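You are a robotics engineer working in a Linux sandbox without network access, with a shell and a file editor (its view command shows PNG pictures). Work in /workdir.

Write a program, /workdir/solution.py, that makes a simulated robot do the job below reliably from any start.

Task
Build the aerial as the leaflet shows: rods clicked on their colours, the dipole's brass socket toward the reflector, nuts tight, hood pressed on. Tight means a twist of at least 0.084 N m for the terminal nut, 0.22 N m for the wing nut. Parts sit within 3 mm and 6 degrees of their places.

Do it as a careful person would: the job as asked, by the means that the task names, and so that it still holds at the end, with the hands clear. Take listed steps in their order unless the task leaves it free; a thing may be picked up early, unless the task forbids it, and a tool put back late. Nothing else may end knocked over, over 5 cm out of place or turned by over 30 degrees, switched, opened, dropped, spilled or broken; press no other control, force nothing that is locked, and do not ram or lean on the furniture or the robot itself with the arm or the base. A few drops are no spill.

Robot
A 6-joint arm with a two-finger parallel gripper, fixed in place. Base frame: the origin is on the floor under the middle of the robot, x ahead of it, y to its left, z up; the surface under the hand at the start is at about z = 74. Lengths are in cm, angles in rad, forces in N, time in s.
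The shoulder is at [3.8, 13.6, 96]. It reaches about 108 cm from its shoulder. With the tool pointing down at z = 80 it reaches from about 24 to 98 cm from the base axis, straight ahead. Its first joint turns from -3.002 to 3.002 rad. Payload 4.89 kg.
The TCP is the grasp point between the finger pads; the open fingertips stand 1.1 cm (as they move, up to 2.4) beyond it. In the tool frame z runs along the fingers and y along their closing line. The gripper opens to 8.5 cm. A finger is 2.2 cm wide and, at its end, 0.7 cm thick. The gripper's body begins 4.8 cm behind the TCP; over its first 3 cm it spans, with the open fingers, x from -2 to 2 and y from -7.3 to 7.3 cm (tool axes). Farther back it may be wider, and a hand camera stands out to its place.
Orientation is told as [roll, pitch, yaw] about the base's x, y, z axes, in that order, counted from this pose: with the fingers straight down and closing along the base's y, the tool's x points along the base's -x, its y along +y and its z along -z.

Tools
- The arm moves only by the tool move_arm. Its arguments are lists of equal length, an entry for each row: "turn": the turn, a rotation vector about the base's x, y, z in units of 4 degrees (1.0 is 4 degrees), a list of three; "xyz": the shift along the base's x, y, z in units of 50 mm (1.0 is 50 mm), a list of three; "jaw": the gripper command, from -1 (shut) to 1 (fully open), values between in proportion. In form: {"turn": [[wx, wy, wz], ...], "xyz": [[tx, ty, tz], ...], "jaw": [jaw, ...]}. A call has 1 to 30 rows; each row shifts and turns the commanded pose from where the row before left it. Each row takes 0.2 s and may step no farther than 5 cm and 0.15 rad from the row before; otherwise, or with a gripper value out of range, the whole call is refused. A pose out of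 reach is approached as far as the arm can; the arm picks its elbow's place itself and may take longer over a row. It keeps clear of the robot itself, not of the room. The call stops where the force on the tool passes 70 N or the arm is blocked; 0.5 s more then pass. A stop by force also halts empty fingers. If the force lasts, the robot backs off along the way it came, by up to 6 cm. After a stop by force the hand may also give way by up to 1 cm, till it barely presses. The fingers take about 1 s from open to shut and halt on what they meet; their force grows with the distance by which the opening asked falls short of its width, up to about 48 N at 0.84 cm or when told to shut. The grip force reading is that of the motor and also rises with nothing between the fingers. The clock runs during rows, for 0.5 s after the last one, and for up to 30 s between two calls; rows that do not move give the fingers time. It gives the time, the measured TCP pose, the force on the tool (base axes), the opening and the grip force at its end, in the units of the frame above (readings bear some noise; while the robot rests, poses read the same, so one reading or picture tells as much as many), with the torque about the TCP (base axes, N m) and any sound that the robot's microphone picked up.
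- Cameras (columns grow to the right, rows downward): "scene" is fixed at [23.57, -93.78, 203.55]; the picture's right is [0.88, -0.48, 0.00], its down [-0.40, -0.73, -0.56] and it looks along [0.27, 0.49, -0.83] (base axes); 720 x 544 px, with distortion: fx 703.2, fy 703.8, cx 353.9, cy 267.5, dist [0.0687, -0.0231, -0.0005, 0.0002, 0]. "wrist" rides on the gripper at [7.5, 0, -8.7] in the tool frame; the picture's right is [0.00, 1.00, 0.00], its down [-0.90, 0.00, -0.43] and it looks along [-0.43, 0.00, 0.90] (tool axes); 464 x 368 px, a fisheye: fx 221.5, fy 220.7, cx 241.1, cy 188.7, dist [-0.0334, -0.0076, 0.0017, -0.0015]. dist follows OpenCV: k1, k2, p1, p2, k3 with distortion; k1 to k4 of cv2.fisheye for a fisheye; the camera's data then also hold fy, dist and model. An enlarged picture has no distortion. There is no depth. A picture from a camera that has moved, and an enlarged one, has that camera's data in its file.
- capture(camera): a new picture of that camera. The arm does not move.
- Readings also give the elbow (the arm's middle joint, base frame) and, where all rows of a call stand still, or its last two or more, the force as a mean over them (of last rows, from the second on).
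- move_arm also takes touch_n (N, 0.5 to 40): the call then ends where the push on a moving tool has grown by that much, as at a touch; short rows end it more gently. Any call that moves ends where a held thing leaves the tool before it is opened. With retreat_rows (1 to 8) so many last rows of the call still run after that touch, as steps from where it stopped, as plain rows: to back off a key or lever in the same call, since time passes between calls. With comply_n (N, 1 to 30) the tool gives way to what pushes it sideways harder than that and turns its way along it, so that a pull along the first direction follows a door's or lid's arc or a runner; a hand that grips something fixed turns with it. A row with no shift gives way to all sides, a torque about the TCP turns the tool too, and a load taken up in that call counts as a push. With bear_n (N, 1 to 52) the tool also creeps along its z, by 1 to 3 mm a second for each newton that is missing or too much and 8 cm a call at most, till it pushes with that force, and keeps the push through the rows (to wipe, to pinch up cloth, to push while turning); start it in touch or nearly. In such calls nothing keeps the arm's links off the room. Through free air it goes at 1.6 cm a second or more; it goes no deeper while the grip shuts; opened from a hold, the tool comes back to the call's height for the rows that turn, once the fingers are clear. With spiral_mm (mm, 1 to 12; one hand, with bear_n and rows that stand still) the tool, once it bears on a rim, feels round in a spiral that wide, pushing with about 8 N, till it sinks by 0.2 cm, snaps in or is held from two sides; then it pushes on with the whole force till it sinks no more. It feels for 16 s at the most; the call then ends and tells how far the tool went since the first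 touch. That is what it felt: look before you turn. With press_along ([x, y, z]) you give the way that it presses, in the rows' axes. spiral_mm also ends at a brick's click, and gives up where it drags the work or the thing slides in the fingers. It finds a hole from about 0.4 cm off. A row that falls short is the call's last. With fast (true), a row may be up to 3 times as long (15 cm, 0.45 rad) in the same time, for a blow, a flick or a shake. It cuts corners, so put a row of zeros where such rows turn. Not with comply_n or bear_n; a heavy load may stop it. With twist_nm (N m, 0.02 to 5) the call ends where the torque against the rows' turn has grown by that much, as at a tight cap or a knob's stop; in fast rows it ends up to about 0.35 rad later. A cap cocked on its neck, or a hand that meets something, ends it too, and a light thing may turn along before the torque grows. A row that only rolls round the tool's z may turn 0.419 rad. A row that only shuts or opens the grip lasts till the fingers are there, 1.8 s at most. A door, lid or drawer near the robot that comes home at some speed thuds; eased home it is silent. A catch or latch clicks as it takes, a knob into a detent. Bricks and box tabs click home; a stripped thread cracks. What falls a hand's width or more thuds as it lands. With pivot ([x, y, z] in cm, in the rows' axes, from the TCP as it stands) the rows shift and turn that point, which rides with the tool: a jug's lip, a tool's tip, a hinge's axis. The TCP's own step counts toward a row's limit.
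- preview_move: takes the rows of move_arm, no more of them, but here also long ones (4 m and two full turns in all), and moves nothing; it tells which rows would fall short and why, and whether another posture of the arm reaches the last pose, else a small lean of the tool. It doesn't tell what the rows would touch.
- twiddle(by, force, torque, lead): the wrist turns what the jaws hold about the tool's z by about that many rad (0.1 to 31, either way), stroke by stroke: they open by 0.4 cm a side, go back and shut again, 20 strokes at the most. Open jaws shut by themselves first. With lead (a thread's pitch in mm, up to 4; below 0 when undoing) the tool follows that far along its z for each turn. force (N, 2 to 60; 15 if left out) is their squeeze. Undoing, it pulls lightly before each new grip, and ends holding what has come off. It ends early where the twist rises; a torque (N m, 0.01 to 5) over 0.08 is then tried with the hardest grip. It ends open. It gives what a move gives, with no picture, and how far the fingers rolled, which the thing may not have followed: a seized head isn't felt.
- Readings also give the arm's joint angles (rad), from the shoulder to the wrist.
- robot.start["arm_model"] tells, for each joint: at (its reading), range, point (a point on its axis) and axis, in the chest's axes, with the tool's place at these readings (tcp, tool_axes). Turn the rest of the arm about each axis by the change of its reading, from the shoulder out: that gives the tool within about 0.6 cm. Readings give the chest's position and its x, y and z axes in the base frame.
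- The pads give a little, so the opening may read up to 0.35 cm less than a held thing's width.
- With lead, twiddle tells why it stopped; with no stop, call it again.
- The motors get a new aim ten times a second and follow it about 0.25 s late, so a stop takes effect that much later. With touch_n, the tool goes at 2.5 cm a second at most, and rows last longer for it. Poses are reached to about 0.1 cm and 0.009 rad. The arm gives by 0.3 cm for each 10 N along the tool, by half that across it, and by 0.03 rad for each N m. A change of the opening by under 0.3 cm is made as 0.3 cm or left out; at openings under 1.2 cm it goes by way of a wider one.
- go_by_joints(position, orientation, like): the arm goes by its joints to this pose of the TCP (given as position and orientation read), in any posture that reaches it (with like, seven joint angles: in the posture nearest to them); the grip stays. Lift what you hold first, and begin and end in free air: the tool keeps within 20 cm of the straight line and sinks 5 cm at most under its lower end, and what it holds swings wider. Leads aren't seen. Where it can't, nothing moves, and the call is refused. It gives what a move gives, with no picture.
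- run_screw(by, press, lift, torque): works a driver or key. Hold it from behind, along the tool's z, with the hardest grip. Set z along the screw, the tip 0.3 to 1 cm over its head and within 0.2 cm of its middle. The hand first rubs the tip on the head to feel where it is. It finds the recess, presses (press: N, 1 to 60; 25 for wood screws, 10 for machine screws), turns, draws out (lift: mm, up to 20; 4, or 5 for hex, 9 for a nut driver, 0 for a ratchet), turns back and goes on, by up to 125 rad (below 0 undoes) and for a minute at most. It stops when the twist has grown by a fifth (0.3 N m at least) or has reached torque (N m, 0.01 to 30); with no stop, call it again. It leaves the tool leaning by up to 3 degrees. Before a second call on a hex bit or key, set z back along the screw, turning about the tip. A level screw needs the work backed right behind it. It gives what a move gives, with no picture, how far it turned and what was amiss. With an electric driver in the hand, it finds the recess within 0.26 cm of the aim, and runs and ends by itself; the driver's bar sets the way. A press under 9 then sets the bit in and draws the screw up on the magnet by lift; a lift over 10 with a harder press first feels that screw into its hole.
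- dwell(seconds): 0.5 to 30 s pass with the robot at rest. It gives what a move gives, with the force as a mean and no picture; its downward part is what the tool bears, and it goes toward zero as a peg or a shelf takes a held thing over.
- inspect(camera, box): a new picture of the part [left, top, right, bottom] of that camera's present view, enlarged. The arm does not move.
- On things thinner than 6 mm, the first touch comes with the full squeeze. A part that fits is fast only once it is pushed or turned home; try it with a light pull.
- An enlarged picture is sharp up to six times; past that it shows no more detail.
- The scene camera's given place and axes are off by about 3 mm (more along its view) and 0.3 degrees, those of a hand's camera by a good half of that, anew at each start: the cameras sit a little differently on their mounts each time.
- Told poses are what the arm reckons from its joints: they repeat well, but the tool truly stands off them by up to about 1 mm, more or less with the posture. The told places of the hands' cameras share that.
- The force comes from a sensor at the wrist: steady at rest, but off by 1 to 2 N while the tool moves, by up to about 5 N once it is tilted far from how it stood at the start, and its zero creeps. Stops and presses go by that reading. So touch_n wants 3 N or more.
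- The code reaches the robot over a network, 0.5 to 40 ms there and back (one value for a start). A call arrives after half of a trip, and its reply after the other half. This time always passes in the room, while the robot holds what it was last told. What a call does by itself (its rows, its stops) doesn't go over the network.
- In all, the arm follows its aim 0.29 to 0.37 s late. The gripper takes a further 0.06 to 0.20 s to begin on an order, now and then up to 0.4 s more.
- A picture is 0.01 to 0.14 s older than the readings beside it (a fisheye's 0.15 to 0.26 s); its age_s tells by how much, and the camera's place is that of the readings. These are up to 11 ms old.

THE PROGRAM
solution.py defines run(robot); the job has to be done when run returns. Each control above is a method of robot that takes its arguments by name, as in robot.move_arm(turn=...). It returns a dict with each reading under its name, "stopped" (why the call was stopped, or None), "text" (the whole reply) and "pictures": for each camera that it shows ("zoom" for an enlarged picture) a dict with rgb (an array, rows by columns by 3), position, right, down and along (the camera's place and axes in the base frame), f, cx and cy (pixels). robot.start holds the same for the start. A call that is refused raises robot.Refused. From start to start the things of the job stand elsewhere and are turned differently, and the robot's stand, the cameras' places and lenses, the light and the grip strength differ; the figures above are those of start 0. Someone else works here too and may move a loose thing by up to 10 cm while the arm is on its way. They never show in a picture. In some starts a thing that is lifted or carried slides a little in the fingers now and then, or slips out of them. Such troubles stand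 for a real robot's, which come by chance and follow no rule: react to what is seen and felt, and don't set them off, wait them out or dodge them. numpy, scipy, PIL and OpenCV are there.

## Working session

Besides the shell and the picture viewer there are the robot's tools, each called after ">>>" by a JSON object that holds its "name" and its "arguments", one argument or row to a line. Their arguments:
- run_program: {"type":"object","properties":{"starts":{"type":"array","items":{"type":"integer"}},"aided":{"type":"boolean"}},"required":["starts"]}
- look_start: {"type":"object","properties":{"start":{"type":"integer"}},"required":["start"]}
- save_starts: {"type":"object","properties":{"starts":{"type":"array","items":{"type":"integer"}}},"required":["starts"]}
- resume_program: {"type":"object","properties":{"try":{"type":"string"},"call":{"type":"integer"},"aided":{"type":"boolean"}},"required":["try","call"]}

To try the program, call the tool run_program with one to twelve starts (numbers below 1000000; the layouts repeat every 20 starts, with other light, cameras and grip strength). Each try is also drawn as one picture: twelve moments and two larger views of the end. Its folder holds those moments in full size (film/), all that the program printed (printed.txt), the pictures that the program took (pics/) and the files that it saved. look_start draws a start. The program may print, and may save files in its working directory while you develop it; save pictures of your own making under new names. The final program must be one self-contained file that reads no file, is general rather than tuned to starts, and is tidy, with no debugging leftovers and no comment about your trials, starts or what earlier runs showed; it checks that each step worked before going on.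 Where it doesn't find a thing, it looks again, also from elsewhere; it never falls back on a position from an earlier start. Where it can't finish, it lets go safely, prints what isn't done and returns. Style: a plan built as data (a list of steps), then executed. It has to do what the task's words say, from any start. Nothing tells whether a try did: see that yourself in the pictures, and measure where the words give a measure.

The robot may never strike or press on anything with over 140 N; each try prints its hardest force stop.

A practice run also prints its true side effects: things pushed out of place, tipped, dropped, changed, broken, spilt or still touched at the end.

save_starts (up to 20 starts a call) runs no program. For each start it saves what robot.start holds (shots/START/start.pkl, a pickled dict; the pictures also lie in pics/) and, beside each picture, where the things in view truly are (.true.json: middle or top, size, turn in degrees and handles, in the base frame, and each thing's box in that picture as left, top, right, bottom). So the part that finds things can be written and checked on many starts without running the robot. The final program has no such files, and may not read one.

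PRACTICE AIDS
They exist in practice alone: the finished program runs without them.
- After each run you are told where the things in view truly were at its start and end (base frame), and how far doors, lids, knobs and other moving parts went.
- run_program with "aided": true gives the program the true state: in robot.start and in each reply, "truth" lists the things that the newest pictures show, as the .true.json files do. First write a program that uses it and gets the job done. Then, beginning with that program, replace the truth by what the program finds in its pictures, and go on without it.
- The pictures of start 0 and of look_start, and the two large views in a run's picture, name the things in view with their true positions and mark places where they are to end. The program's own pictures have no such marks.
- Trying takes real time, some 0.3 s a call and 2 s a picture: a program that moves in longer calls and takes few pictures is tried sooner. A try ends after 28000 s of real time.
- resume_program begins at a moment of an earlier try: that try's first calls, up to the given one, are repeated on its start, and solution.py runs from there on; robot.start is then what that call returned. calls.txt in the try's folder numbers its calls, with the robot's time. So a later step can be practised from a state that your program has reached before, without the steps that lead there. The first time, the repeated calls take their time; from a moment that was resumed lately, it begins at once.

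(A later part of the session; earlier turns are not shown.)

```bash
cd /workdir; cat src/40_motion.py src/50_pictures.py
```

```text
# ---------------------------------------------------------------- kinematics and free paths

class Linkage:
    """The arm's links, measured from the arm model of the start."""

    def __init__(self, start):
        model = start["arm_model"]
        points, axes = np.array(model["point"]) + start["chest position"], np.array(model["axis"])
        side = axes[1]
        self.base = points[0]
        self.upper, self.fore = (np.linalg.norm(np.cross(points[i] - points[j], side)) for i, j in ((3, 1), (4, 3)))
        self.offsets = (points[[1, 3, 5]] - self.base) @ side
        self.wrist = abs((points[6] - points[4]) @ axes[5])
        self.hand = (np.array(model["tcp"]) - model["point"][5]) @ axes[6]
        self.limits = np.array(model["range"])[[0, 1, 3, 4, 5, 6]]

    def solve(self, T):
        """For tool poses: joint angles, how far they keep from their limits, and the places of shoulder, elbow and wrists."""
        z = T[..., :3, 2]
        centre = T[..., :3, 3] - self.hand * z
        d = centre - self.base
        q1 = np.arctan2(d[..., 1], d[..., 0]) - np.arcsin(np.clip(self.offsets[2] / np.hypot(d[..., 0], d[..., 1]), -1, 1))
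        out = np.stack([np.cos(q1), np.sin(q1), 0 * q1], -1)
        side = np.cross(Z, out)
        link = unit(np.cross(z, side))
        inner = centre - self.wrist * link
        r, h = np.sum((inner - self.base) * out, -1), inner[..., 2] - self.base[2]
        bend = np.arccos(np.clip((r * r + h * h - self.upper ** 2 - self.fore ** 2) / (2 * self.upper * self.fore), -1, 1))
        q2 = np.arctan2(r, h) - np.arctan2(self.fore * np.sin(bend), self.upper + self.fore * np.cos(bend))
        dip = np.arctan2(-link[..., 2], np.sum(link * out, -1))
        x = T[..., :3, 0]
        q = np.stack([q1, q2, bend, q2 + bend - dip, np.arccos(np.clip(np.sum(z * side, -1), -1, 1)),
                      np.arctan2(-np.sum(x * np.cross(z, link), -1), -np.sum(x * link, -1))], -1)
        slack = np.minimum(np.minimum(q - self.limits[:, 0], self.limits[:, 1] - q).min(-1), np.sin(q[..., 4]) - 0.18)
        elbow = self.base + self.upper * (np.sin(q2)[..., None] * out + np.cos(q2)[..., None] * Z)
        places = [self.base + self.offsets[0] * side, elbow + self.offsets[0] * side, elbow + self.offsets[1] * side,
                  inner + (self.offsets[1] - self.offsets[2]) * side, inner, centre]
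        return q, np.minimum(slack, (r - 8) / 24), np.stack(places, -2)

    def sweep(self, A, B):
        """Poses from A to B that swing round the base, with the last joint going the way that its range allows."""
        ends = np.array([A, B])
        q = self.solve(ends)[0]
        d = ends[:, :3, 3] - self.base
        keys = np.c_[np.arctan2(d[:, 1], d[:, 0]), np.hypot(d[:, 0], d[:, 1]), d[:, 2],
                     q[:, 0], q[:, 1] + q[:, 2] - q[:, 3], q[:, 4:]]
        change = np.abs(keys[1] - keys[0])
        n = int(np.ceil(max(np.linalg.norm(change[:3] * [keys[:, 1].max(), 1, 1]) / 4.2,
                            np.linalg.norm([keys[1, 3] - keys[0, 3] - keys[1, 6] + keys[0, 6], *change[4:6]]) / 0.125, 1)))
        azimuth, radius, height, q1, dip, q5, q6 = np.linspace(keys[0], keys[1], n + 1).T[..., None]
        axes = rot(q1 * Z) @ rot(dip * Y) @ rot((np.pi / 2 - q5) * X) @ TOOL_DOWN @ rot(q6 * Z)
        path = pose(self.base + np.c_[radius * np.cos(azimuth), radius * np.sin(azimuth), height], axes)
        path[-1] = B
        return path[1:]

    def balls(self, places):
        """Centres of balls of radius ARM_RADIUS that cover the links."""
        link = unit(places[..., 5, :] - places[..., 4, :])
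        joins = [(1, 2, 0.0), (1, 2, 1.0), (0, 1, 0.6), (4, 5, 0.0), (4, 5, 0.5), (4, 5, 1.0), (3, 4, -0.15), (3, 4, 0.5)]
        joins += [(2, 3, share) for share in np.linspace(0.15, 1, 8)]
        centres = [places[..., a, :] * (1 - share) + places[..., b, :] * share for a, b, share in joins]
        return np.stack(centres + [places[..., 4, :] - 2 * link], -2)

    def own_gap(self, tools, balls):
        """The least gap of the hand to the links, and of both to the plate that the arm stands on."""
        hand = carry(tools, [CAMERA, (0, 0, 0), (0, 5, -6), (0, -5, -6), (0, 0, -13)])
        apart = np.linalg.norm(balls[..., None, :, :] - hand[..., None, :], axis=-1) - ARM_RADIUS
        apart[..., 1:, 3:8] = apart[..., 1:, -1] = np.inf
        beyond = np.abs(np.concatenate([balls[..., 3:, :], hand], -2)) - [18, 18, self.base[2] - 16]
        plate = np.linalg.norm(np.maximum(beyond, 0), axis=-1).min(-1) - ARM_RADIUS - 1.5
        column = np.linalg.norm((hand - self.base)[..., :2], axis=-1).min(-1) - 20
        return np.minimum.reduce([apart[..., 0, :].min(-1) - 2.2, apart[..., 1:, :].min((-1, -2)) - 4, plate, column])


ARM_RADIUS = 5.6
CAMERA = (8.2, 0, -10.15)


def hand_balls(opening):
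    """Rows of place and radius, in the tool's frame, of points and balls that cover the hand."""
    tip, y = fingertip(opening), opening / 2
    knee = np.array([5.5 + 0.13 * y, -6.3 - 0.55 * y])
    side = [(x, y + dy, tip - dz, 0) for x in np.linspace(-1.1, 1.1, 5) for dy in (0, 0.7) for dz in (0, 0.5, 1, 1.6, 2.3, 3, 3.8)]
    side += [(x, y + 0.9, tip - dz, 0.4) for x in both(0.4) for dz in (1.05, 1.8, 2.6, 3.4)]
    side += [(x, y + dy, tip - dz, 0.75) for x in both(0.7) for dy, dz in ((0.8, 4.5), (1.7, 4.7), (2.5, 5.1))]
    side += [(x, *p, 0.85) for x in both(0.6) for p in np.linspace((y + 2.5, tip - 5.1), knee, 5)[1:]]
    side += [(x, *p, 0.8) for x in both(1.2) for p in np.linspace((y + 0.8, tip - 4.5), (1.3, -7.7), 5)[1:]]
    side += [(0, 2.3, -8.3, 2.0), (0, 1.2, -6.8, 2.0), (-4.2, 1.2, -9.2, 1.35), (-4.2, 1.2, -11.2, 1.35)]
    middle = [(0, 0, z, 4.2) for z in (-13.5, -17, -20.5)] + [(*(2.9 * n[:2]), -10.8, 1.0) for n in ring(1, 9, 12)]
    middle += [(*CAMERA, 2.15), (5.3, 0, -11.4, 1.0)]
    return np.concatenate([side, np.array(side) * [1, -1, 1, 1], middle])


class Thing:
    """A thing on the bench: its kind, its pose (None while unknown) and whether it is built in."""

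    def __init__(self, name, kind=None):
        self.name, self.kind = name, kind or name
        self.shape = SHAPES[self.kind]
        self.pose, self.built = None, False
        self.missed = []

    def guesses(self):
        return [] if self.pose is None else [self.pose]

    def lose(self):
        """Notes that the thing is not to be found where it was thought to be."""
        self.missed.append(self.middle())
        self.pose = None

    def possible(self, places):
        """Which places are not among the last ones where a close look found nothing."""
        return np.all([np.linalg.norm(places - miss, axis=-1) > 3 for miss in self.missed[-2:]] + [np.ones(len(places))], 0)

    def middle(self):
        return at(self.pose, self.shape.middle)

    def distance(self, points, within, T=None):
        """Distances of points from the thing, cut off at within."""
        local = carry(inv(self.pose if T is None else T), points)
        within = np.broadcast_to(np.asarray(within, float), len(local))
        near = np.flatnonzero(np.maximum.reduce([*np.maximum(self.shape.low - local, local - self.shape.high).T]) < within)
        result = within.copy()
        for first in range(0, len(near), 4000):
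            some = near[first:first + 4000]
            result[some] = np.minimum(self.shape.distances(local[some]).min(0), within[some])
        return result


Load = namedtuple("Load", "thing hold")


class Room:
    """The things on the bench, the room that they leave for the arm, and the tool poses at which it has been stuck."""

    FAR = 3.0

    def __init__(self, linkage, things):
        self.linkage, self.things = linkage, things
        self.bench, self.shunned = Thing("bench"), []

    def others(self, *skip):
        return [t for t in self.things.values() if t.pose is not None and t not in skip]

    def inland(self, points):
        """How far inside the bench's outline points lie."""
        return (BENCH_HALF - np.abs(carry(inv(self.bench.pose), points)[..., :2])).min(-1)

    def may_hold(self, thing, points):
        """Where a thing's middle may be: over the bench, clear of the leaflet, and high only if it is on the aerial."""
        leaflet, fit = self.things["leaflet"], self.inland(points) > -2
        if leaflet.pose is not None:
            fit &= (np.abs(carry(inv(leaflet.pose), points)[..., :2]) > leaflet.shape.high[:2] + 1.0).any(-1)
        if thing.name in SEATS and self.things["jig"].pose is not None:
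            fit &= (points[..., 2] < BENCH_Z + 5) | (self.off_site(points) < 0)
        return fit

    def off_site(self, points):
        """How far points lie outside the part of the bench that the finished aerial covers."""
        x, y, _ = np.moveaxis(carry(inv(self.things["jig"].pose), points), -1, 0)
        return np.maximum(np.abs(x - 10) - 21, np.abs(y) - (10.5 - 0.13 * x))

    def clearance(self, points, radii=0.0, skip=(), bench=True):
        """The least gap, for each set of balls, to the bench, the things on it and the walls round it."""
        flat = points.reshape(-1, 3)
        radii = np.broadcast_to(radii, points.shape[:-1]).ravel()
        gaps = np.minimum(flat[:, 2] - BENCH_Z - radii, self.FAR) if bench else np.full(len(flat), self.FAR)
        reach = radii.max() + self.FAR
        low, high = np.array([(column.min() - reach, column.max() + reach) for column in flat.T]).T
        for thing in self.others(*skip):
            corners = carry(thing.pose, thing.shape.hull)
            if (corners.min(0) < high).all() and (corners.max(0) > low).all():
                gaps = np.minimum(gaps, thing.distance(flat, radii + self.FAR) - radii)
        along, back, _ = carry(inv(self.bench.pose), flat).T
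        gaps = np.minimum(gaps, np.minimum(BENCH_HALF[0] + 5 - np.abs(along), BENCH_HALF[1] - back) - radii)
        return gaps.reshape(points.shape[:-1]).min(-1)

    def hand_gap(self, tools, opening, skip=(), bench=True):
        balls = hand_balls(opening)
        return self.clearance(carry(tools, balls[:, :3]), balls[:, 3], skip, bench)

    def arm_gap(self, tools):
        """The links' least gap to the room and to the robot itself; it shrinks, too, toward what is out of reach."""
        _, slack, places = self.linkage.solve(tools)
        balls = self.linkage.balls(places)
        gaps = [14 * slack - 0.3, self.linkage.own_gap(tools, balls), self.clearance(balls, ARM_RADIUS)]
        return np.minimum.reduce(gaps + [0.3 * stride(tools, T) for T in self.shunned])

    def gap(self, tools, opening, load=None):
        """The least gap of arm, hand and load at each tool pose."""
        skip = (load.thing,) if load else ()
        gaps = np.minimum(self.arm_gap(tools), self.hand_gap(tools, opening, skip))
        if load:
            gaps = np.minimum(gaps, self.clearance(carry(tools @ load.hold, load.thing.shape.outline), 0.0, skip))
        return gaps

    def passable(self, path, opening, load, margin):
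        """Whether a path keeps the margin; near its ends it may be as tight as they are."""
        fine = np.concatenate([path[:1]] + [line(a, b, 1.2, 0.1) for a, b in zip(path, path[1:])])
        slack = self.linkage.solve(fine)[1]
        if slack.min() < min(slack[0] - 0.01, 0.08):
            return False
        gaps = self.gap(fine, opening, load)
        level = shifted(fine, -fine[:, 2:3, 3] * Z)
        run = np.r_[0, np.cumsum(stride(level[1:], level[:-1]))]
        first, last = np.minimum(gaps[[0, -1]] - 0.15, 0.25)
        return bool((gaps >= np.minimum(margin, np.minimum(first + 0.3 * run, last + 0.3 * (run[-1] - run))))[1:].all())

    def raised(self, T, height, opening, load):
        """T lifted till hand and load are that high above the bench, and drawn in or out where the reach ends."""
        balls = hand_balls(opening)
        lowest = (carry(T, balls[:, :3])[:, 2] - balls[:, 3]).min()
        if load:
            lowest = min(lowest, carry(T @ load.hold, load.thing.shape.hull)[:, 2].min())
        inward = unit((self.linkage.base - T[:3, 3]) * [1, 1, 0])
        tries = shifted(T, max(BENCH_Z + height - lowest, 0) * Z + np.array([0, 2, -2, 4, -4, 7, -7, 11, 16, 22])[:, None] * inward)
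        return tries[np.argmax(np.minimum(self.arm_gap(tries), 2.1))]

    def route(self, A, B, opening, load=None):
        """A free path from A to B, or None."""
        for height, inner in ((0, False), (5, False), (11, False), (16, False), (16, True), (22, True), (30, False), (30, True)):
            up, down = (self.raised(T, height, opening, load) for T in (A, B))
            stops = [up, down]
            if inner:
                stops[1:1] = [shifted(T, unit((self.linkage.base - T[:3, 3]) * [1, 1, 0])
                                      * max(np.linalg.norm((T[:3, 3] - self.linkage.base)[:2]) - 45, 0)) for T in stops]
            legs = [line(A, up, 4.2, 1)] if gap(A, up)[0] > 0.01 else []
            legs += [self.linkage.sweep(a, b) for a, b in zip(stops, stops[1:])]
            legs += [line(down, B, 4.2, 1)] if gap(down, B)[0] > 0.01 else []
            path = np.concatenate([A[None]] + legs)
            if self.passable(path, opening, load, 2.0):
                return path[1:]
        return None


# ---------------------------------------------------------------- pictures

# Each material: how much its colour scatters, then its colours from deep shade to full light.
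PALETTE = {
    "bench": (0.1, (16, 31, 24), (37, 62, 53), (52, 84, 73), (68, 103, 90), (84, 122, 108)),
    "red": (0.3, (17, 3, 2), (61, 7, 6), (140, 30, 25), (165, 47, 43), (183, 69, 65)),
    "orange": (0.3, (37, 12, 2), (78, 32, 5), (167, 84, 22), (183, 99, 40), (194, 117, 57)),
    "yellow": (0.4, (25, 20, 1), (64, 55, 3), (171, 153, 16), (189, 173, 43), (201, 189, 69)),
    "green": (0.25, (2, 15, 4), (7, 53, 14), (29, 111, 41), (54, 131, 64), (72, 147, 81)),
    "blue": (0.25, (1, 5, 13), (5, 19, 53), (27, 61, 128), (48, 82, 151), (67, 98, 162)),
    "navy": (0.16, (2, 6, 12), (8, 18, 31), (24, 42, 62), (38, 58, 82), (53, 72, 94)),
    "black": (0.1, (2, 3, 3), (5, 7, 6), (19, 21, 21), (50, 54, 52), (95, 105, 97)),
    "brass": (0.3, (13, 13, 0), (31, 32, 3), (89, 67, 7), (198, 169, 46), (230, 213, 69)),
    "wood": (0.1, (22, 18, 7), (62, 51, 28), (123, 104, 65), (153, 133, 88), (171, 153, 105)),
    "grey": (0.1, (17, 23, 21), (33, 40, 37), (103, 112, 111), (131, 142, 141), (150, 160, 158)),
    "metal": (0.1, (19, 34, 33), (69, 80, 74), (128, 139, 130), (211, 224, 214), (238, 251, 246)),
    "paper": (0.1, (18, 26, 29), (61, 65, 57), (148, 155, 140), (173, 181, 165), (189, 194, 179)),
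    "circuit": (0.16, (8, 38, 17), (19, 71, 35), (29, 93, 49), (55, 115, 72), (67, 135, 86)),
    "core": (0.5, (2, 3, 1), (5, 6, 3), (37, 22, 15), (126, 63, 31), (193, 117, 58)),
}
MATERIALS = list(PALETTE)
SHADE_RANKS = (0.0, 0.12, 0.5, 0.88, 1.0)
BENCH_GREEN = np.array([55, 88, 76])
LEVELS = 56


def colour_bins(rgb):
    """The cell of each colour in a cube that is finer toward black."""
    cells = np.minimum(np.sqrt(np.maximum(rgb, 0) / 290) * LEVELS, LEVELS - 1).astype(np.int32)
    return (cells[..., 0] * LEVELS + cells[..., 1]) * LEVELS + cells[..., 2]


def colour_density(scatter, *shades, n=100000):
    """How likely a material is to show each cell of the colour cube."""
    dice = np.random.default_rng(0)
    light = dice.random(n)
    roots = np.array([np.interp(light, SHADE_RANKS, channel) for channel in np.sqrt(shades).T]).T
    blur = scatter * np.exp(0.4 * dice.normal(size=(n, 1))) * (dice.normal(size=(n, 3)) + 1.5 * dice.normal(size=(n, 1)))
    counts = np.bincount(colour_bins(np.maximum(roots + blur, 0) ** 2), minlength=LEVELS ** 3)
    return gaussian_filter(counts.reshape((LEVELS,) * 3) / n, 0.5).ravel()


@functools.cache
def densities():
    return np.array([colour_density(*PALETTE[name]) for name in MATERIALS], np.float32)


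@functools.cache
def stray_density():
    """How likely a colour is for something that has not been accounted for."""
    return 0.25 * densities().mean(0) + 0.05 / LEVELS ** 3


@functools.cache
def hand_shape(opening):
    """The part of the hand that the wrist camera sees, in the tool's frame."""
    tip, y = fingertip(opening), opening / 2
    spans = [(1.2, y - 0.06, y + 0.85, tip - 3.9, tip + 0.1), (0.9, y + 0.6, y + 1.45, tip - 3.9, tip - 0.5),
             (1.6, y - 0.2, y + 3.3, tip - 6, tip - 3.7), (2.1, 0, 7.5, -10, -4.0)]
    return Shape([box("black", both(x), (s * y0, s * y1), (z0, z1)) for x, y0, y1, z0, z1 in spans for s in both(1)], spacing=9)


def camera_of(picture):
    return pose(picture["position"], np.c_[picture["right"], picture["down"], picture["along"]])


class View:
    """An enlarged picture of the wrist camera. Colours are weighed at half its size, edges are sought in full."""

    def __init__(self, picture, tool, opening):
        self.picture, self.tool, self.opening = picture, tool, opening
        self.rgb, self.f, self.centre = picture["rgb"], picture["f"], np.array([picture["cx"], picture["cy"]])
        self.told = inv(tool) @ camera_of(picture)
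        self.small = cv2.resize(self.rgb, None, fx=0.5, fy=0.5, interpolation=cv2.INTER_AREA)
        self.adjust(pose(), np.ones(3))

    def adjust(self, correction, gains):
        """Applies the correction of the camera's mount and the white balance."""
        self.camera = self.tool @ correction @ self.told
        glare = self.small.min(-1, keepdims=True) > 230
        self.eye, self.bins = self.camera[:3, 3], colour_bins(np.where(glare, PALETTE["metal"][-1], self.small * gains))
        self.smooth = cv2.GaussianBlur(np.sqrt(self.rgb * gains / 255 + 0.02).astype(np.float32), (0, 0), 0.9)
        self.layers = {}

    def project(self, points):
        """Pixels and depths of points."""
        local = carry(inv(self.camera), points)
        return local[..., :2] / np.maximum(local[..., 2:], 1.0) * self.f + self.centre, local[..., 2]

    def cells(self, pixels):
        """Flat places of pixels in the half-size picture, and whether they are in it."""
        rows, columns = self.bins.shape
        u, v = np.floor((pixels[..., 0] + 0.5) / 2).astype(int), np.floor((pixels[..., 1] + 0.5) / 2).astype(int)
        inside = (u >= 0) & (u < columns) & (v >= 0) & (v < rows)
        return np.where(inside, v * columns + u, 0), inside

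    def grid(self):
        v, u = 2.0 * np.indices(self.bins.shape) + 0.5
        return np.stack([(u - self.centre[0]) / self.f, (v - self.centre[1]) / self.f, np.ones_like(u)], -1)

    def floor(self, height=0.0):
        """Where each half-size pixel meets a level at this height above the bench."""
        rays = self.grid @ self.camera[:3, :3].T
        return self.eye + rays * (BENCH_Z + height - self.eye[2]) / np.minimum(rays[..., 2:], -0.05)

    def layer(self, shape, T):
        """Windows of the half-size picture with the depth at which each solid of a shape is seen, and its material."""
        key = id(shape), T.tobytes()
        if key not in self.layers:
            local, windows = inv(T) @ self.camera, []
            for i, corners in enumerate(shape.corners):
                pixels, depth = self.project(carry(T, corners))
                low, high = np.clip([pixels.min(0) / 2, pixels.max(0) / 2 + 2], 0, self.bins.shape[::-1]).astype(int)
                if (high > low).all() and depth.max() > 1:
                    window = np.s_[low[1]:high[1], low[0]:high[0]]
                    rays = self.grid[window]
                    enter, leave = shape.spans(local[:3, 3], rays.reshape(-1, 3) @ local[:3, :3].T, slice(i, i + 1))
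                    seen = np.where((leave > enter) & (enter > 0), enter, np.inf).reshape(rays.shape[:2])
                    windows.append((window, seen, MATERIALS.index(shape.solids[i].colour)))
            self.layers[key] = windows
        return self.layers[key]

    def expect(self, things):
        """Depth and material that the hand and the known things lead one to expect at each half-size pixel."""
        depth, material = np.full(self.bins.shape, np.inf, np.float32), np.zeros(self.bins.shape, int)
        for shape, T in [(hand_shape(round(self.opening, 1)), self.tool)] + [(t.shape, t.pose) for t in things]:
            for window, seen, index in self.layer(shape, T):
                material[window][seen < depth[window]] = index
                depth[window] = np.minimum(depth[window], seen)
        return depth, material


class Evidence:
    """How much each pixel of a view speaks for each material of a shape (-1 to 1), given the known things."""

    def __init__(self, view, shape, known):
        self.view, self.shape = view, shape
        depth, material = view.expect(known)
        self.depth = cv2.erode(depth, np.ones((3, 3))).ravel()
        kernel = np.ones((5, 5))
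        near = [cv2.erode(material.astype(np.uint8), kernel), cv2.dilate(material.astype(np.uint8), kernel), material]
        expected = np.max([densities()[m, view.bins] for m in near], 0) + stray_density()[view.bins]
        self.colours = sorted({s.colour for s in shape.solids}, key=[s.colour for s in shape.solids].index)
        likely = np.array([densities()[MATERIALS.index(c), view.bins] for c in self.colours])
        self.maps = ((likely - expected) / (likely + expected) * np.isfinite(depth)).reshape(len(self.colours), -1)
        self.colour_of = np.array([self.colours.index(s.colour) for s in shape.solids])[shape.skin_solid]
        self.shiny = np.array([s.colour == "metal" for s in shape.solids])[shape.skin_solid]

    def weigh(self, poses, some=slice(None)):
        """For each pose, the area that speaks for it less that against it, and the whole area seen."""
        shape, view = self.shape, self.view
        result = np.zeros((2, len(poses)))
        pixels, depth = view.project(at(poses, shape.middle))
        reach = 1.4 * shape.radius * view.f / np.maximum(depth, 1)[:, None]
        near = ((pixels > -reach) & (pixels < len(view.rgb) + reach)).all(-1)
        if near.any():
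            poses = poses[near]
            areas = shape.shown[:, some][np.argmax((at(inv(poses), view.eye) - shape.middle) @ DIRECTIONS.T, -1)]
            local = carry((inv(view.camera) @ poses).astype(np.float32), shape.skin[some, :3].astype(np.float32))
            cells, inside = view.cells(local[..., :2] / np.maximum(local[..., 2:], 1) * view.f + view.centre.astype(np.float32))
            areas = areas * (inside & (local[..., 2] < self.depth[cells] + 0.3))
            if self.shiny.any():
                upward = poses[:, 2, :3] @ shape.skin[some, 3:6].T
                areas = areas * np.where(self.shiny[some], np.clip(2.5 * upward - 0.2, 0, 1), 1)
            result[:, near] = (areas * self.maps[self.colour_of[some], cells]).sum(-1), areas.sum(-1)
        return result

    def spots(self, height):
        """Places on the bench where the shape's main material shows, each with the area that it stands for."""
        strong = cv2.blur(self.maps[0].reshape(self.view.bins.shape), (3, 3)) > 0.3
        places = self.view.floor(height)[strong]
        return places, np.square(places - self.view.eye).sum(-1) * (2 / self.view.f) ** 2
```

```bash
cd /workdir; cat src/55_fitting.py
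```

```text
# ---------------------------------------------------------------- finding a thing's pose

FLAT = ("jig", "leaflet", "board", "long batten", "short batten")
STEADY = ("dipole", "hood", "balun", "reflector")


def rests_of(kind):
    """The axes with which a kind of thing can lie on the bench; upright comes first."""
    sides = np.pi * np.array({"hood": [X / 2, Y / 2], "wing nut": [X / 2, X / 1.5]}.get(kind, [Y / 2]))
    return rot([0 * X] if kind in FLAT else [0 * X, *sides, *-sides, np.pi * Y])


def laid(shape, middles, axes, lifts=0.0):
    """Poses with these axes whose middles lie over these places, and whose lowest points are at the lifts."""
    places = middles - axes @ shape.middle
    places[..., 2] = BENCH_Z + np.asarray(lifts) - (axes[..., 2, :] @ shape.hull.T).min(-1)
    return pose(places, axes)


def lowest(shape, poses):
    return (poses[..., 2, :3] @ shape.hull.T).min(-1) + poses[..., 2, 3] - BENCH_Z


class Search:
    """Breeds poses of a thing till they explain the colours in some views."""

    def __init__(self, thing, views, known, dice):
        self.kind, self.shape, self.dice = thing.kind, thing.shape, dice
        self.evidence = [Evidence(view, self.shape, known) for view in views]
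        self.area = self.shape.shown.sum(1).max()

    def weigh(self, poses, samples=None):
        count = len(self.shape.skin)
        some = slice(None) if samples is None or samples >= count else self.dice.permutation(count)[:samples]
        scale = count / min(samples or count, count)
        return sum(e.weigh(poses, some) for e in self.evidence) * scale / self.area

    def score(self, poses, samples=None):
        """The evidence for each pose, less what is unlikely in it: lying high or askew, or turned as this thing seldom is."""
        support, seen = self.weigh(poses, samples)
        askew = np.sqrt(np.maximum(1 - np.abs(poses[:, 2, :3]).max(-1) ** 2, 0))
        overturned = (self.kind in STEADY) * (poses[:, 2, 2] < 0.5)
        averted = (self.kind == "leaflet") * (np.sum(poses[:, :2, 1] * poses[:, :2, 3], -1) < 0)
        return support - seen * (0.03 * lowest(self.shape, poses) + 0.12 * np.minimum(askew, 0.3) + 0.12 * overturned + averted)

    def quality(self, T):
        """The share of what is seen of the thing that speaks for this pose, and how much is seen."""
        support, seen = self.weigh(T[None])[:, 0]
        return support / max(seen, 0.25), seen

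    def seeds(self, allowed, count, lift):
        main = self.shape.skin[self.evidence[0].colour_of == 0, :3]
        places, areas = map(np.concatenate, zip(*(e.spots(lift + 1.0) for e in self.evidence)))
        areas = areas * allowed(places)
        if not areas.any():
            return np.zeros((0, 4, 4))
        crowd = np.unique(np.round(places[:, :2] / 3), axis=0, return_inverse=True)[1].ravel()
        odds = areas / np.sqrt(np.bincount(crowd, areas)[crowd] + 1e-9)
        rests = rests_of(self.kind)
        axes = rot(self.dice.uniform(-np.pi, np.pi, (count, 1)) * Z) @ rests[self.dice.integers(len(rests), size=count)]
        anchors = main[self.dice.integers(len(main), size=count)] - self.shape.middle
        places = places[self.dice.choice(len(places), count, p=odds / odds.sum())]
        return laid(self.shape, places - 0.7 * (axes @ anchors[..., None])[..., 0], axes, lift)

    def offspring(self, poses, stride):
        n, shape, dice = len(poses), self.shape, self.dice
        sizes = stride * np.exp(dice.uniform(-2.2, 0, (n, 1)))
        halves = (shape.high - shape.low) / 2
        axes, lifts = poses[:, :3, :3], lowest(shape, poses)
        steps = axes @ (sizes * dice.normal(size=(n, 3)) * np.sqrt(halves / halves.mean()))[..., None]
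        middles = at(poses, shape.middle) + steps[..., 0]
        axes = rot(sizes * dice.normal(size=(n, 1)) / shape.radius * Z) @ axes
        leap = dice.random(n)
        if self.kind in FLAT:
            return laid(shape, middles, rot(np.pi * (leap < 0.1)[:, None] * Z) @ axes)
        levers = np.sqrt(np.square(halves).sum() - np.square(halves))
        axes = axes @ rot(1.5 * sizes * dice.normal(size=(n, 3)) / levers * (dice.random((n, 3)) < 0.3))
        flips = np.eye(3)[dice.choice(3, n, p=halves / halves.sum())] * dice.integers(1, 4, (n, 1)) * np.pi / 2
        axes = axes @ rot(flips * (leap < 0.12)[:, None])
        nearest = np.eye(3)[np.abs(axes[:, 2]).argmax(-1)] * np.sign(axes[:, 2])
        axes = rot(swing_onto((axes @ nearest[..., None])[..., 0], Z) * (leap > 0.85)[:, None]) @ axes
        tops = np.where(lifts > 2.5, 11, 3)
        lifts = lifts + 1.5 * sizes[:, 0] * dice.normal(size=n) * (dice.random(n) < 0.35)
        return laid(shape, middles, axes, np.clip(lifts, 0, tops) * (dice.random(n) > 0.1))

    def distinct(self, poses, scores, count, apart):
        """The best poses that differ from each other."""
        order = np.argsort(-scores)[:400]
        marks = carry(poses[order], self.shape.middle + np.diag(np.maximum(self.shape.high - self.shape.low, 3) / 2))
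        keep, free = [], np.ones(len(order), bool)
        while free.any() and len(keep) < count:
            keep.append(free.argmax())
            free &= np.linalg.norm(marks - marks[keep[-1]], axis=-1).max(-1) > apart
        return poses[order[keep]]

    def run(self, allowed, guesses=(), count=4000):
        """The best pose, or None where nothing of the thing's colour shows."""
        levels = [(count, 0.0)] + [(count // 4, 3.0), (count // 4, 6.0)] * (self.kind not in FLAT)
        poses = np.concatenate([self.seeds(allowed, *level) for level in levels] + [np.reshape(guesses, (-1, 4, 4))])
        if not len(poses):
            return None
        poses = np.concatenate([self.distinct(poses, self.score(poses, 120), 40, 1.2), np.reshape(guesses, (-1, 4, 4))])
        size = 0.5 + 0.1 * self.shape.radius
        for keep, stride, samples in [(20, 1.5, 150)] * 3 + [(10, 1.0, 250)] * 4 + [(4, 0.6, 500)] * 4 + [(1, 0.3, 900)] * 3:
            brood = np.repeat(poses, 120000 // samples // len(poses), 0)
            poses = np.concatenate([poses, self.offspring(brood, stride * size)])
            poses = self.distinct(poses, self.score(poses, samples) - 9 * ~allowed(at(poses, self.shape.middle)), keep, 1.2)
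        return poses[0]


def contour(shape, T, view, depth):
    """The edges of a shape that a view shows: places, unit normals in the picture, and weights."""
    eye = at(inv(T), view.eye)
    core, tangent, first, second, rounding = np.split(shape.edges, [3, 6, 9, 12], axis=1)
    sight = unit(eye - core)
    facing = np.c_[np.sum(first * sight, -1), np.sum(second * sight, -1)]
    bulge, across = unit(first + second), unit(np.cross(tangent, sight))
    across *= np.where(np.sum(across * bulge, -1) < 0, -1, 1)[:, None]
    crease = (facing > 0.08).all(-1)
    places = core + rounding * np.where(crease[:, None], bulge, across)
    lit = (np.c_[first @ T[2, :3], second @ T[2, :3]] > 0.4) & (facing > 0)
    mirror = np.array([s.colour == "metal" and not s.round for s in shape.solids])[shape.edge_solid]
    weights = np.where(mirror, np.where(lit.any(-1), 1.0, 0.15), np.where(crease, 0.25, 1.0))
    weights = np.where(shape.edge_solid < 0, 1.0, weights) * (facing.max(-1) >= 0)
    weights *= np.linalg.norm(np.cross(tangent, sight), axis=-1) * ~shape.hides(places, eye, shape.edge_solid)
    places = carry(T, places)
    pixels, distance = view.project(places)
    cells, inside = view.cells(pixels)
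    weights *= inside & (distance < depth[cells] + 0.4)
    along = unit(view.project(places + 0.01 * tangent @ T[:3, :3].T)[0] - pixels)
    keep = weights > 0.05
    return places[keep], (along[:, ::-1] * [1, -1])[keep], weights[keep]


def common_shift(strength, normals, weights, reach):
    """The shift of all edge samples together that puts most of them on edges, as an offset along each normal."""
    shifts = np.array(list(itertools.product(np.linspace(-reach, reach, 21), repeat=2)))
    shifts = shifts[np.linalg.norm(shifts, axis=1) <= reach]
    widened = maximum_filter1d(strength, 2 * int(reach / 16) + 1, axis=1)
    cells = np.round(normals @ shifts.T).astype(int) + strength.shape[1] // 2
    votes = weights @ np.take_along_axis(widened, cells, 1) * (1 - 0.3 * np.square(shifts / reach).sum(-1))
    return normals @ shifts[votes.argmax()]


def edge_offsets(view, pixels, normals, weights, reach):
    """How far along each normal the matching edge lies, in pixels, and how far that may be trusted (0 to 1)."""
    steps = np.arange(-np.ceil(reach) - 4, np.ceil(reach) + 5)
    lines = pixels[:, None] + steps[:, None] * normals[:, None]
    profile = sum(cv2.remap(view.smooth, (lines + side * (normals[:, ::-1] * [1, -1])[:, None]).astype(np.float32), None,
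                            cv2.INTER_LINEAR, borderMode=cv2.BORDER_REPLICATE) for side in (-2, 0, 2)) / 3
    slope = np.linalg.norm(profile[:, 2:] - profile[:, :-2], axis=-1)
    left, middle, right = slope[:, :-2], slope[:, 1:-1], slope[:, 2:]
    clarity = middle ** 2 / (middle ** 2 + 0.04 ** 2)
    strength = clarity * middle ** 0.3
    apart = (steps[2:-2] - common_shift(strength, normals, weights, reach)[:, None]) / max(0.6 * reach, 2.0)
    peaks = (middle >= left) & (middle >= right)
    best = (np.arange(len(pixels)), np.argmax(strength * peaks * np.exp(-np.square(apart)), -1))
    between = (right - left)[best] / np.maximum(2 * (2 * middle - left - right)[best], 1e-6)
    return steps[2:-2][best[1]] + np.clip(between, -0.5, 0.5), (clarity * peaks / (1 + np.square(2 * apart)))[best]


def nudged(T, step, centre):
    return shifted(turned(T, step[3:], centre), step[:3])


def edge_equations(shape, T, view, depth, reach):
    """Weighted rows that tie a small shift and turn of the pose, about its middle, to the edges seen (in cm)."""
    places, normals, weights = contour(shape, T, view, depth)
    if len(places) < 4:
        return np.zeros((0, 3)), np.zeros((0, 3)), np.zeros(0), np.zeros(0), np.zeros(2)
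    pixels, distance = view.project(places)
    scale = view.f / np.median(distance)
    offsets, clarity = edge_offsets(view, pixels, normals, weights, max(reach * scale, 1.0))
    planes = np.c_[normals, -np.sum(normals * (pixels - view.centre), -1) / view.f] @ view.camera[:3, :3].T
    planes *= (view.f / distance / scale)[:, None]
    trust = weights * clarity
    return places, planes, offsets / scale, trust * min(scale / 30, 1.5) ** 2, np.array([trust.sum(), weights.sum()])


def fit_edges(shape, T, views, known, freedom, reach=0.35, axes=np.eye(3)):
    """Refines a pose by the edges in some views; freedom gives how far it may shift (cm) and turn (rad) on each of the axes.

    Returns the pose and the share of its edges that were found.
    """
    depths = [cv2.erode(view.expect(known)[0], np.ones((3, 3))).ravel() for view in views]
    springs = np.kron(np.eye(2), axes) * 0.03 / freedom
    stiffness, moved = springs @ springs.T, np.zeros(6)
    for span in np.geomspace(reach, 0.05, 8):
        centre = at(T, shape.middle)
        *columns, tallies = zip(*(edge_equations(shape, T, view, depth, span) for view, depth in zip(views, depths)))
        places, planes, offsets, trust = map(np.concatenate, columns)
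        rows = np.c_[planes, np.cross(places - centre, planes)]
        step = np.linalg.solve(rows.T * trust @ rows + stiffness, rows.T * trust @ offsets - stiffness @ moved)
        T, moved = nudged(T, step, centre), moved + step
    found, shown = sum(tallies) + np.array([0, 1e-6])
    return T, found / shown


def fit_mount(jig, views, known, gains):
    """The correction of the camera's mount with which views of the jig from several sides agree; refines the jig's pose."""
    stiffness = np.diag((0.25 / np.array([2, 2, 0.07, 0.002, 0.002, 0.1, 0.2, 0.2, 0.2, 0.004, 0.004, 0.004])) ** 2)
    correction, moved = pose(), np.zeros(12)
    depths = [cv2.erode(view.expect(known)[0], np.ones((3, 3))).ravel() for view in views]
    for span in np.geomspace(1.2, 0.05, 10):
        centre, normal, right = jig.middle(), stiffness.copy(), -stiffness @ moved
        for view, depth in zip(views, depths):
            places, planes, offsets, trust, _ = edge_equations(jig.shape, jig.pose, view, depth, span)
            axes = view.tool[:3, :3]
            rows = np.c_[planes, np.cross(places - centre, planes), -planes @ axes, -np.cross(places - view.eye, planes) @ axes]
            normal, right = normal + rows.T * trust @ rows, right + rows.T * trust @ offsets
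        step = np.linalg.solve(normal, right)
        jig.pose, moved = nudged(jig.pose, step[:6], centre), moved + step
        correction = nudged(correction, step[6:], at(correction, views[0].told[:3, 3]))
        for view in views:
            view.adjust(correction, gains)
    return correction


def knurl_lead(T, views):
    """How much rougher the side of a terminal nut looks on its upper half than on its lower."""
    roughness = np.full(2, 1e-3)
    for view in views:
        eye = at(inv(T), view.eye)
        angles = np.arctan2(eye[1], eye[0]) + np.linspace(-0.9, 0.9, 37)
        for half, heights in enumerate((np.linspace(0.15, 0.6, 6), np.linspace(1.0, 1.55, 6))):
            places = np.array([np.c_[0.64 * np.cos(angles), 0.64 * np.sin(angles), np.full(37, z)] for z in heights])
            pixels = view.project(carry(T, places))[0].astype(np.float32)
            shades = np.log(cv2.remap(view.rgb, pixels, None, cv2.INTER_LINEAR)[..., 0].mean(0) + 20)
            roughness[half] += np.sort(np.abs(np.diff(shades[::2], 2)))[:-3].mean()
    return np.log(roughness[1] / roughness[0])
```

```bash
cd /workdir; cat src/60_eyes.py
```

```text
# ---------------------------------------------------------------- looking

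PLAN_AXIS = np.arange(-170.0, 171.0)
PLAN = np.stack([*np.meshgrid(PLAN_AXIS, PLAN_AXIS), np.full((len(PLAN_AXIS),) * 2, BENCH_Z)], -1)


def greenish(rgb):
    shades = np.log(rgb + 4.0)
    over_red, over_blue = shades[..., 1] - shades[..., 0], shades[..., 1] - shades[..., 2]
    return (over_red > 0.2) & (over_red < 0.75) & (over_blue > -0.03) & (over_red + 2 * over_blue > 0.38) & (rgb[..., 1] > 35)


def green_plan(picture):
    """A picture as a plan of the bench's level: 1 where it shows green, below 0 where it doesn't, 0 outside it."""
    local = carry(inv(camera_of(picture)), PLAN)
    flat = local[..., :2] / np.maximum(local[..., 2:], 1e-3)
    square = np.minimum(np.square(flat).sum(-1, keepdims=True), 1.5)
    stretch = 1 + np.polyval([*picture.get("dist", (0, 0))[1::-1], 0], square)
    pixels = np.clip(flat * stretch * picture["f"] + [picture["cx"], picture["cy"]], -9, 9999)
    green = greenish(cv2.GaussianBlur(picture["rgb"], (0, 0), 1.2)).astype(np.float32)
    return cv2.remap(1.4 * green - 0.4, pixels.astype(np.float32), None, cv2.INTER_LINEAR)


def bench_in(pictures):
    """The bench's pose, with y pointing away from the robot; None if too little of it shows."""
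    plans = np.array([green_plan(picture) for picture in pictures])
    plan = np.where(plans.max(0) > 0, plans.max(0), plans.min(0))
    best, found = 0.4, None
    for axes in rot(np.radians(np.arange(-180.0, 0))[:, None] * Z):
        places = PLAN @ axes.T
        askew = cv2.remap(plan, (places[..., :2] - PLAN_AXIS[0]).astype(np.float32), None, cv2.INTER_LINEAR)
        cover = cv2.blur(askew, tuple(int(n) for n in 2 * BENCH_HALF), borderType=cv2.BORDER_CONSTANT)
        if cover.max() > best:
            best, found = cover.max(), pose(places.reshape(-1, 3)[cover.argmax()], axes)
    if found is not None and inv(found)[1, 3] > 0:
        found = found @ pose(axes=rot(np.pi * Z))
    return found


SIGHTS = unit([(-0.09, 0.45, 1), (-0.58, 0, 1), (-0.09, -0.45, 1)])
SURVEY_FLOOR = 102.5
FOUND = 0.2
LEVEL = (0.5, 0.5, 0.005, 0.001, 0.001, 0.05)
NUDGED = (0.1, 0.1, 0.005, 0.003, 0.003, 0.01)
PINCHED = (0.02, 0.05, 0.002, 0.0005, 0.002, 0.0005)
SLID = (0.1, 0.05, 0.1, 0.0005, 0.05, 0.0005)
LOOSE = (0.3, 0.3, 0.3, 0.15, 0.15, 0.15)


class Eyes:
    """Finds things with the wrist camera and keeps their poses in the room up to date."""

    def __init__(self, robot, arm, room):
        self.robot, self.arm, self.room = robot, arm, room
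        self.lens = robot.start["pictures"]["wrist"]
        self.mount = inv(arm.tool) @ camera_of(self.lens)
        self.correction, self.gains = pose(), np.ones(3)
        self.dice = np.random.default_rng(1)

    def known(self, *skip):
        return [self.room.bench] + self.room.others(*skip)

    def view(self, target, radius):
        """An enlarged picture of what lies within a radius of the target."""
        local = at(inv(self.arm.tool @ self.mount), target)
        angle = np.arctan2(np.hypot(*local[:2]), local[2])
        angle *= 1 + np.polyval([*self.lens["dist"][::-1], 0], angle ** 2)
        half = np.clip(self.lens["f"] * np.arctan(radius / np.linalg.norm(local)), 39, 130)
        middle = np.array([self.lens["cx"], self.lens["cy"]]) + self.lens["f"] * angle * unit(local[:2])
        middle = np.clip(middle, half, np.array(self.lens["rgb"].shape[1::-1]) - half)
        reply = self.robot.inspect(camera="wrist", box=np.r_[middle - half, middle + half].tolist())
        view = View(reply["pictures"]["zoom"], self.arm.tool, self.arm.opening)
        view.adjust(self.correction, self.gains)
        return view

    def stances(self, target, sights, yaws, tilts, distances):
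        """Sets of tool poses, each set with one orientation, that have the target in these sights; and how awkward each is."""
        outward = target - self.room.linkage.base
        yaw, tilt, distance = np.array(list(itertools.product(yaws, np.radians(tilts), distances))).T[..., None]
        azimuth = np.arctan2(outward[1], outward[0])
        axes = rot(azimuth * Z) @ rot(-tilt * Y) @ rot(yaw * Z) @ TOOL_DOWN
        places = target - (distance[..., None] * sights + self.mount[:3, 3]) @ np.swapaxes(axes, 1, 2)
        return pose(places, axes[:, None]), (0.1 * np.abs(yaw - yaws[0]) + 0.4 * np.abs(tilt) + 0.6 * np.log(distance))[:, 0]

    def find_bench(self):
        picture = self.robot.start["pictures"]["scene"]
        for _ in range(3):
            self.room.bench.pose = bench_in([picture])
            if self.room.bench.pose is not None:
                return picture
            inward = unit((self.room.linkage.base - self.arm.aim[:3, 3]) * [1, 1, 0])
            self.arm.move(shifted(self.arm.aim, 5 * inward + 8 * Z), rest=2)
            picture = self.robot.capture(camera="scene")["pictures"]["scene"]
        raise Setback("the bench is not to be seen")

    def overview(self, yaw):
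        """Views of the whole bench, taken from above everything on it."""
        targets = [(x, -18, 0) for x in np.linspace(-50, 50, 5)] + [(x, 14, 0) for x in np.linspace(50, -50, 5)]
        targets = carry(self.room.bench.pose, targets)
        first = np.linalg.norm(targets - self.arm.aim[:3, 3], axis=1).argmin()
        views, balls = [], hand_balls(FULL_OPENING)
        self.arm.spread()
        self.arm.travel(self.room.raised(self.arm.aim, SURVEY_FLOOR - BENCH_Z, FULL_OPENING, None))
        for target in np.roll(targets, -first, 0):
            tools, costs = self.stances(target, unit([(-0.14, 0, 1)]), [yaw, 0.0], range(-20, 50, 10), (42, 48, 56))
            tools = tools[:, 0]
            high = (carry(tools, balls[:, :3])[..., 2] - balls[:, 3]).min(-1) > SURVEY_FLOOR
            costs[~high | (self.room.gap(tools, FULL_OPENING) < 2.5)] = np.inf
            if np.isfinite(costs.min()):
                self.arm.travel(tools[costs.argmin()])
                views.append(self.view(target, 26))
        return views

    def begin(self):
        """Finds the bench, the light and the things; returns the views that show them."""
        scene = self.find_bench()
        views = self.overview(0.0)
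        refined = bench_in([scene] + [view.picture for view in views])
        self.room.bench.pose = self.room.bench.pose if refined is None else refined
        pixels = np.concatenate([view.small[self.room.inland(view.floor()) > 2] for view in views])
        self.gains = BENCH_GREEN / np.median(pixels[greenish(pixels)], 0)
        for view in views:
            view.adjust(self.correction, self.gains)
        self.identify(views)
        return views

    def survey(self):
        """Looks over the whole bench again, with the camera turned another way."""
        self.identify(self.overview(self.dice.uniform(-1.2, 1.2)))

    def search(self, thing, views):
        return Search(thing, views, self.known(thing), self.dice)

    def gone(self, thing, views):
        quality, seen = self.search(thing, views).quality(thing.pose)
        return seen > 0.6 and quality < 0

    def identify(self, views):
        """Seeks each thing that has no pose yet or is no longer where it was; doubtful finds get a second search."""
        loose = [t for t in self.room.things.values() if not t.built]
        for thing in [t for t in loose if t.pose is not None and self.gone(t, views)]:
            thing.pose = None
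        sought = [t for t in loose if t.pose is None]
        for _ in range(2):
            doubtful = []
            for thing in sought:
                search = self.search(thing, views)
                guesses, thing.pose = thing.guesses(), None
                T = search.run(lambda places: self.room.may_hold(thing, places) & thing.possible(places), guesses)
                quality, seen = (0, 0) if T is None else search.quality(T)
                if quality > FOUND and seen > 0.4:
                    thing.pose = fit_edges(thing.shape, T, views, self.known(), LEVEL, 0.8)[0] if thing.kind in FLAT else T
                doubtful += [thing] * int(quality < 0.5)
            sought = doubtful

    def calibrate(self, earlier):
        """Sees the jig from several sides, which gives its pose and how the camera sits; then corrects the earlier views."""
        jig, views = self.room.things["jig"], []
        for yaw, x in ((-1.6, 14.0), (0.0, 2.0), (1.6, 8.0)):
            target = at(jig.pose, (x, 0, BOOM_TOP))
            tools, costs = self.stances(target, SIGHTS, [yaw, 0.7 * yaw, 0.4 * yaw], (0, 15, 30), (19, 24))
            costs[self.room.gap(tools, FULL_OPENING).min(-1) < 2.5] = np.inf
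            for tool in tools[costs.argmin()] if np.isfinite(costs.min()) else []:
                self.arm.travel(tool)
                views += [self.view(target, 10), self.view(target, 5)]
        self.correction = fit_mount(jig, views, self.known(jig), self.gains)
        for view in earlier:
            view.adjust(self.correction, self.gains)
        for thing in self.room.others(jig):
            freedom = LEVEL if thing.kind in FLAT else LOOSE
            thing.pose = fit_edges(thing.shape, thing.pose, earlier, self.known(thing), freedom, 0.6)[0]

    def viewpoints(self, thing, yaw):
        """Three tool poses from which as much as may be of a thing shows; None if the hand can't get near."""
        target, shape = thing.middle(), thing.shape
        yaws = wrap(yaw + np.radians([0, 45, -45, 90, -90, 135, -135]))
        tools, costs = self.stances(target, SIGHTS, yaws, (0, 15, 30, 45), (21, 26, 33))
        marks = carry(thing.pose, shape.skin[self.dice.permutation(len(shape.skin))[:50], :3]) + 0.2 * Z
        near = [t for t in self.room.others(thing) if t.distance(target[None], 20)[0] < 20]
        best, chosen = np.inf, None
        for i in np.argsort(costs):
            if costs[i] < best and self.room.gap(tools[i], FULL_OPENING).min() > 2.2:
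                hidden = [np.any([t.shape.hides(carry(inv(t.pose), marks), at(inv(t.pose), eye)) for t in near], 0)
                          for eye in at(tools[i], self.mount[:3, 3])]
                best, chosen = min((best, chosen), (costs[i] + 1.5 * np.mean(hidden), i), key=lambda pair: pair[0])
        return None if chosen is None else tools[chosen]

    def follow(self, things, views):
        """Seeks near by those of the things that the views show to have moved."""
        for thing in [t for t in things if not t.built and t.pose is not None and self.gone(t, views)]:
            search, before = self.search(thing, views), thing.middle()
            T = search.run(lambda places: np.linalg.norm(places - before, axis=-1) < 14 + thing.shape.radius)
            thing.pose = T if T is not None and search.quality(T)[0] > FOUND + 0.1 else None

    def study(self, thing, yaw=0.0):
        """Measures a thing's pose from close by; tells whether it was there to be measured."""
        before, wide, close = thing.middle(), [], []
        self.arm.spread()
        tools = self.viewpoints(thing, yaw)
        if tools is None:
            return thing.lose()
        for tool in tools if gap(self.arm.aim, tools[0])[0] < gap(self.arm.aim, tools[-1])[0] else tools[::-1]:
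            self.arm.travel(tool)
            wide.append(self.view(before, max(11, thing.shape.radius + 2)))
            close.append(self.view(before, min(thing.shape.radius + 1.6, 4.8)))
        self.follow([thing] + self.room.others(thing), wide)
        if thing.pose is None or np.linalg.norm(thing.middle() - before) > 1.5:
            return False
        views = close + wide if thing.shape.radius > 4 else close
        search = self.search(thing, views)
        T = search.run(lambda places: np.linalg.norm(places - before, axis=-1) < 3 + 0.3 * thing.shape.radius, [thing.pose], 2000)
        T, edges = self.settled(thing, *fit_edges(thing.shape, T, views, self.known(thing), LOOSE), views)
        thing.pose = self.right_way_round(thing, T, search, close)
        if search.quality(thing.pose)[0] < FOUND or edges < 0.25:
            return thing.lose()
        return np.linalg.norm(thing.middle() - before) < 1.5

    def settled(self, thing, T, edges, views):
        """The pose laid flat on the bench, where that fits the edges about as well and clashes with nothing."""
        upward = T[:3, :3] @ max(rests_of(thing.kind)[:, 2], key=lambda up: up @ T[2, :3])
        if upward[2] < 0.985 or lowest(thing.shape, T) > 0.3:
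            return T, edges
        flat = laid(thing.shape, at(T, thing.shape.middle), rot(swing_onto(upward, Z)) @ T[:3, :3])
        flat, share = fit_edges(thing.shape, flat, views, self.known(thing), (0.3, 0.3, 0.002, 0.001, 0.001, 0.1), 0.2)
        free = self.room.clearance(carry(flat, thing.shape.outline), 0.0, (thing,), bench=False) > -0.1
        return (flat, share) if free and share > 0.85 * edges else (T, edges)

    def locate(self, thing):
        """Measures a thing's pose, seeking it over the whole bench if need be."""
        for attempt in range(6):
            if thing.pose is None:
                self.survey()
            if thing.pose is not None and self.study(thing, self.dice.uniform(-1.5, 1.5) * (attempt > 1)):
                return
        raise Setback("the %s is not to be found" % thing.name)

    def still_there(self, thing):
        """Whether a picture of what lies before the fingers agrees with a thing's pose."""
        views = [self.view(self.focus(thing, thing.pose), min(thing.shape.radius + 1.5, 5))]
        T, edges = fit_edges(thing.shape, thing.pose, views, self.known(thing), NUDGED, 0.4, views[0].camera[:3, :3])
        quality, seen = self.search(thing, views).quality(T)
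        moved = np.linalg.norm(at(T, thing.shape.middle) - thing.middle())
        return seen < 0.15 or (quality > 0 and edges > 0.2 and moved < 0.35)

    def in_hand(self, thing, hold):
        """How a thing sits in the fingers: as supposed but for a small sideways error, unless it has clearly slid."""
        tool, shape, known = self.arm.tool, thing.shape, self.known(thing)
        views = [self.view(self.focus(thing, tool @ hold), min(shape.radius + 1.5, 5))]
        near, share = fit_edges(shape, tool @ hold, views, known, PINCHED, 0.15, tool[:3, :3])
        far, better = max((fit_edges(shape, tool @ hold, views, known, SLID, reach, tool[:3, :3]) for reach in (0.5, 1.2)),
                          key=lambda fit: fit[1])
        self.last = near, share, far, better
        return inv(tool) @ (far if better > share + 0.22 else near)

    def focus(self, thing, T):
        """The point of a thing's length that is nearest to the fingers."""
        along = at(inv(T), self.arm.tool[:3, 3])[1]
        return at(T, thing.shape.middle + Y * np.clip(along, *both(max(thing.shape.high[1] - 4, 0))))

    @staticmethod
    def right_way_round(thing, T, search, views):
        """Tells apart the poses of a thing that have almost the same outline."""
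        if thing.kind == "dipole":
            twins = np.array([T, T @ pose(axes=rot(np.pi * Z))])
            return twins[search.weigh(twins)[0].argmax()]
        if thing.kind == "nut":
            T = turned(T, np.pi * T[:3, 0], at(T, thing.shape.middle)) if knurl_lead(T, views) < 0 else T
            level = unit(np.cross(Z, T[:3, 2])) if abs(T[2, 2]) < 0.95 else T[:3, 1]
            return pose(T[:3, 3], np.c_[np.cross(level, T[:3, 2]), level, T[:3, 2]])
        return T
```

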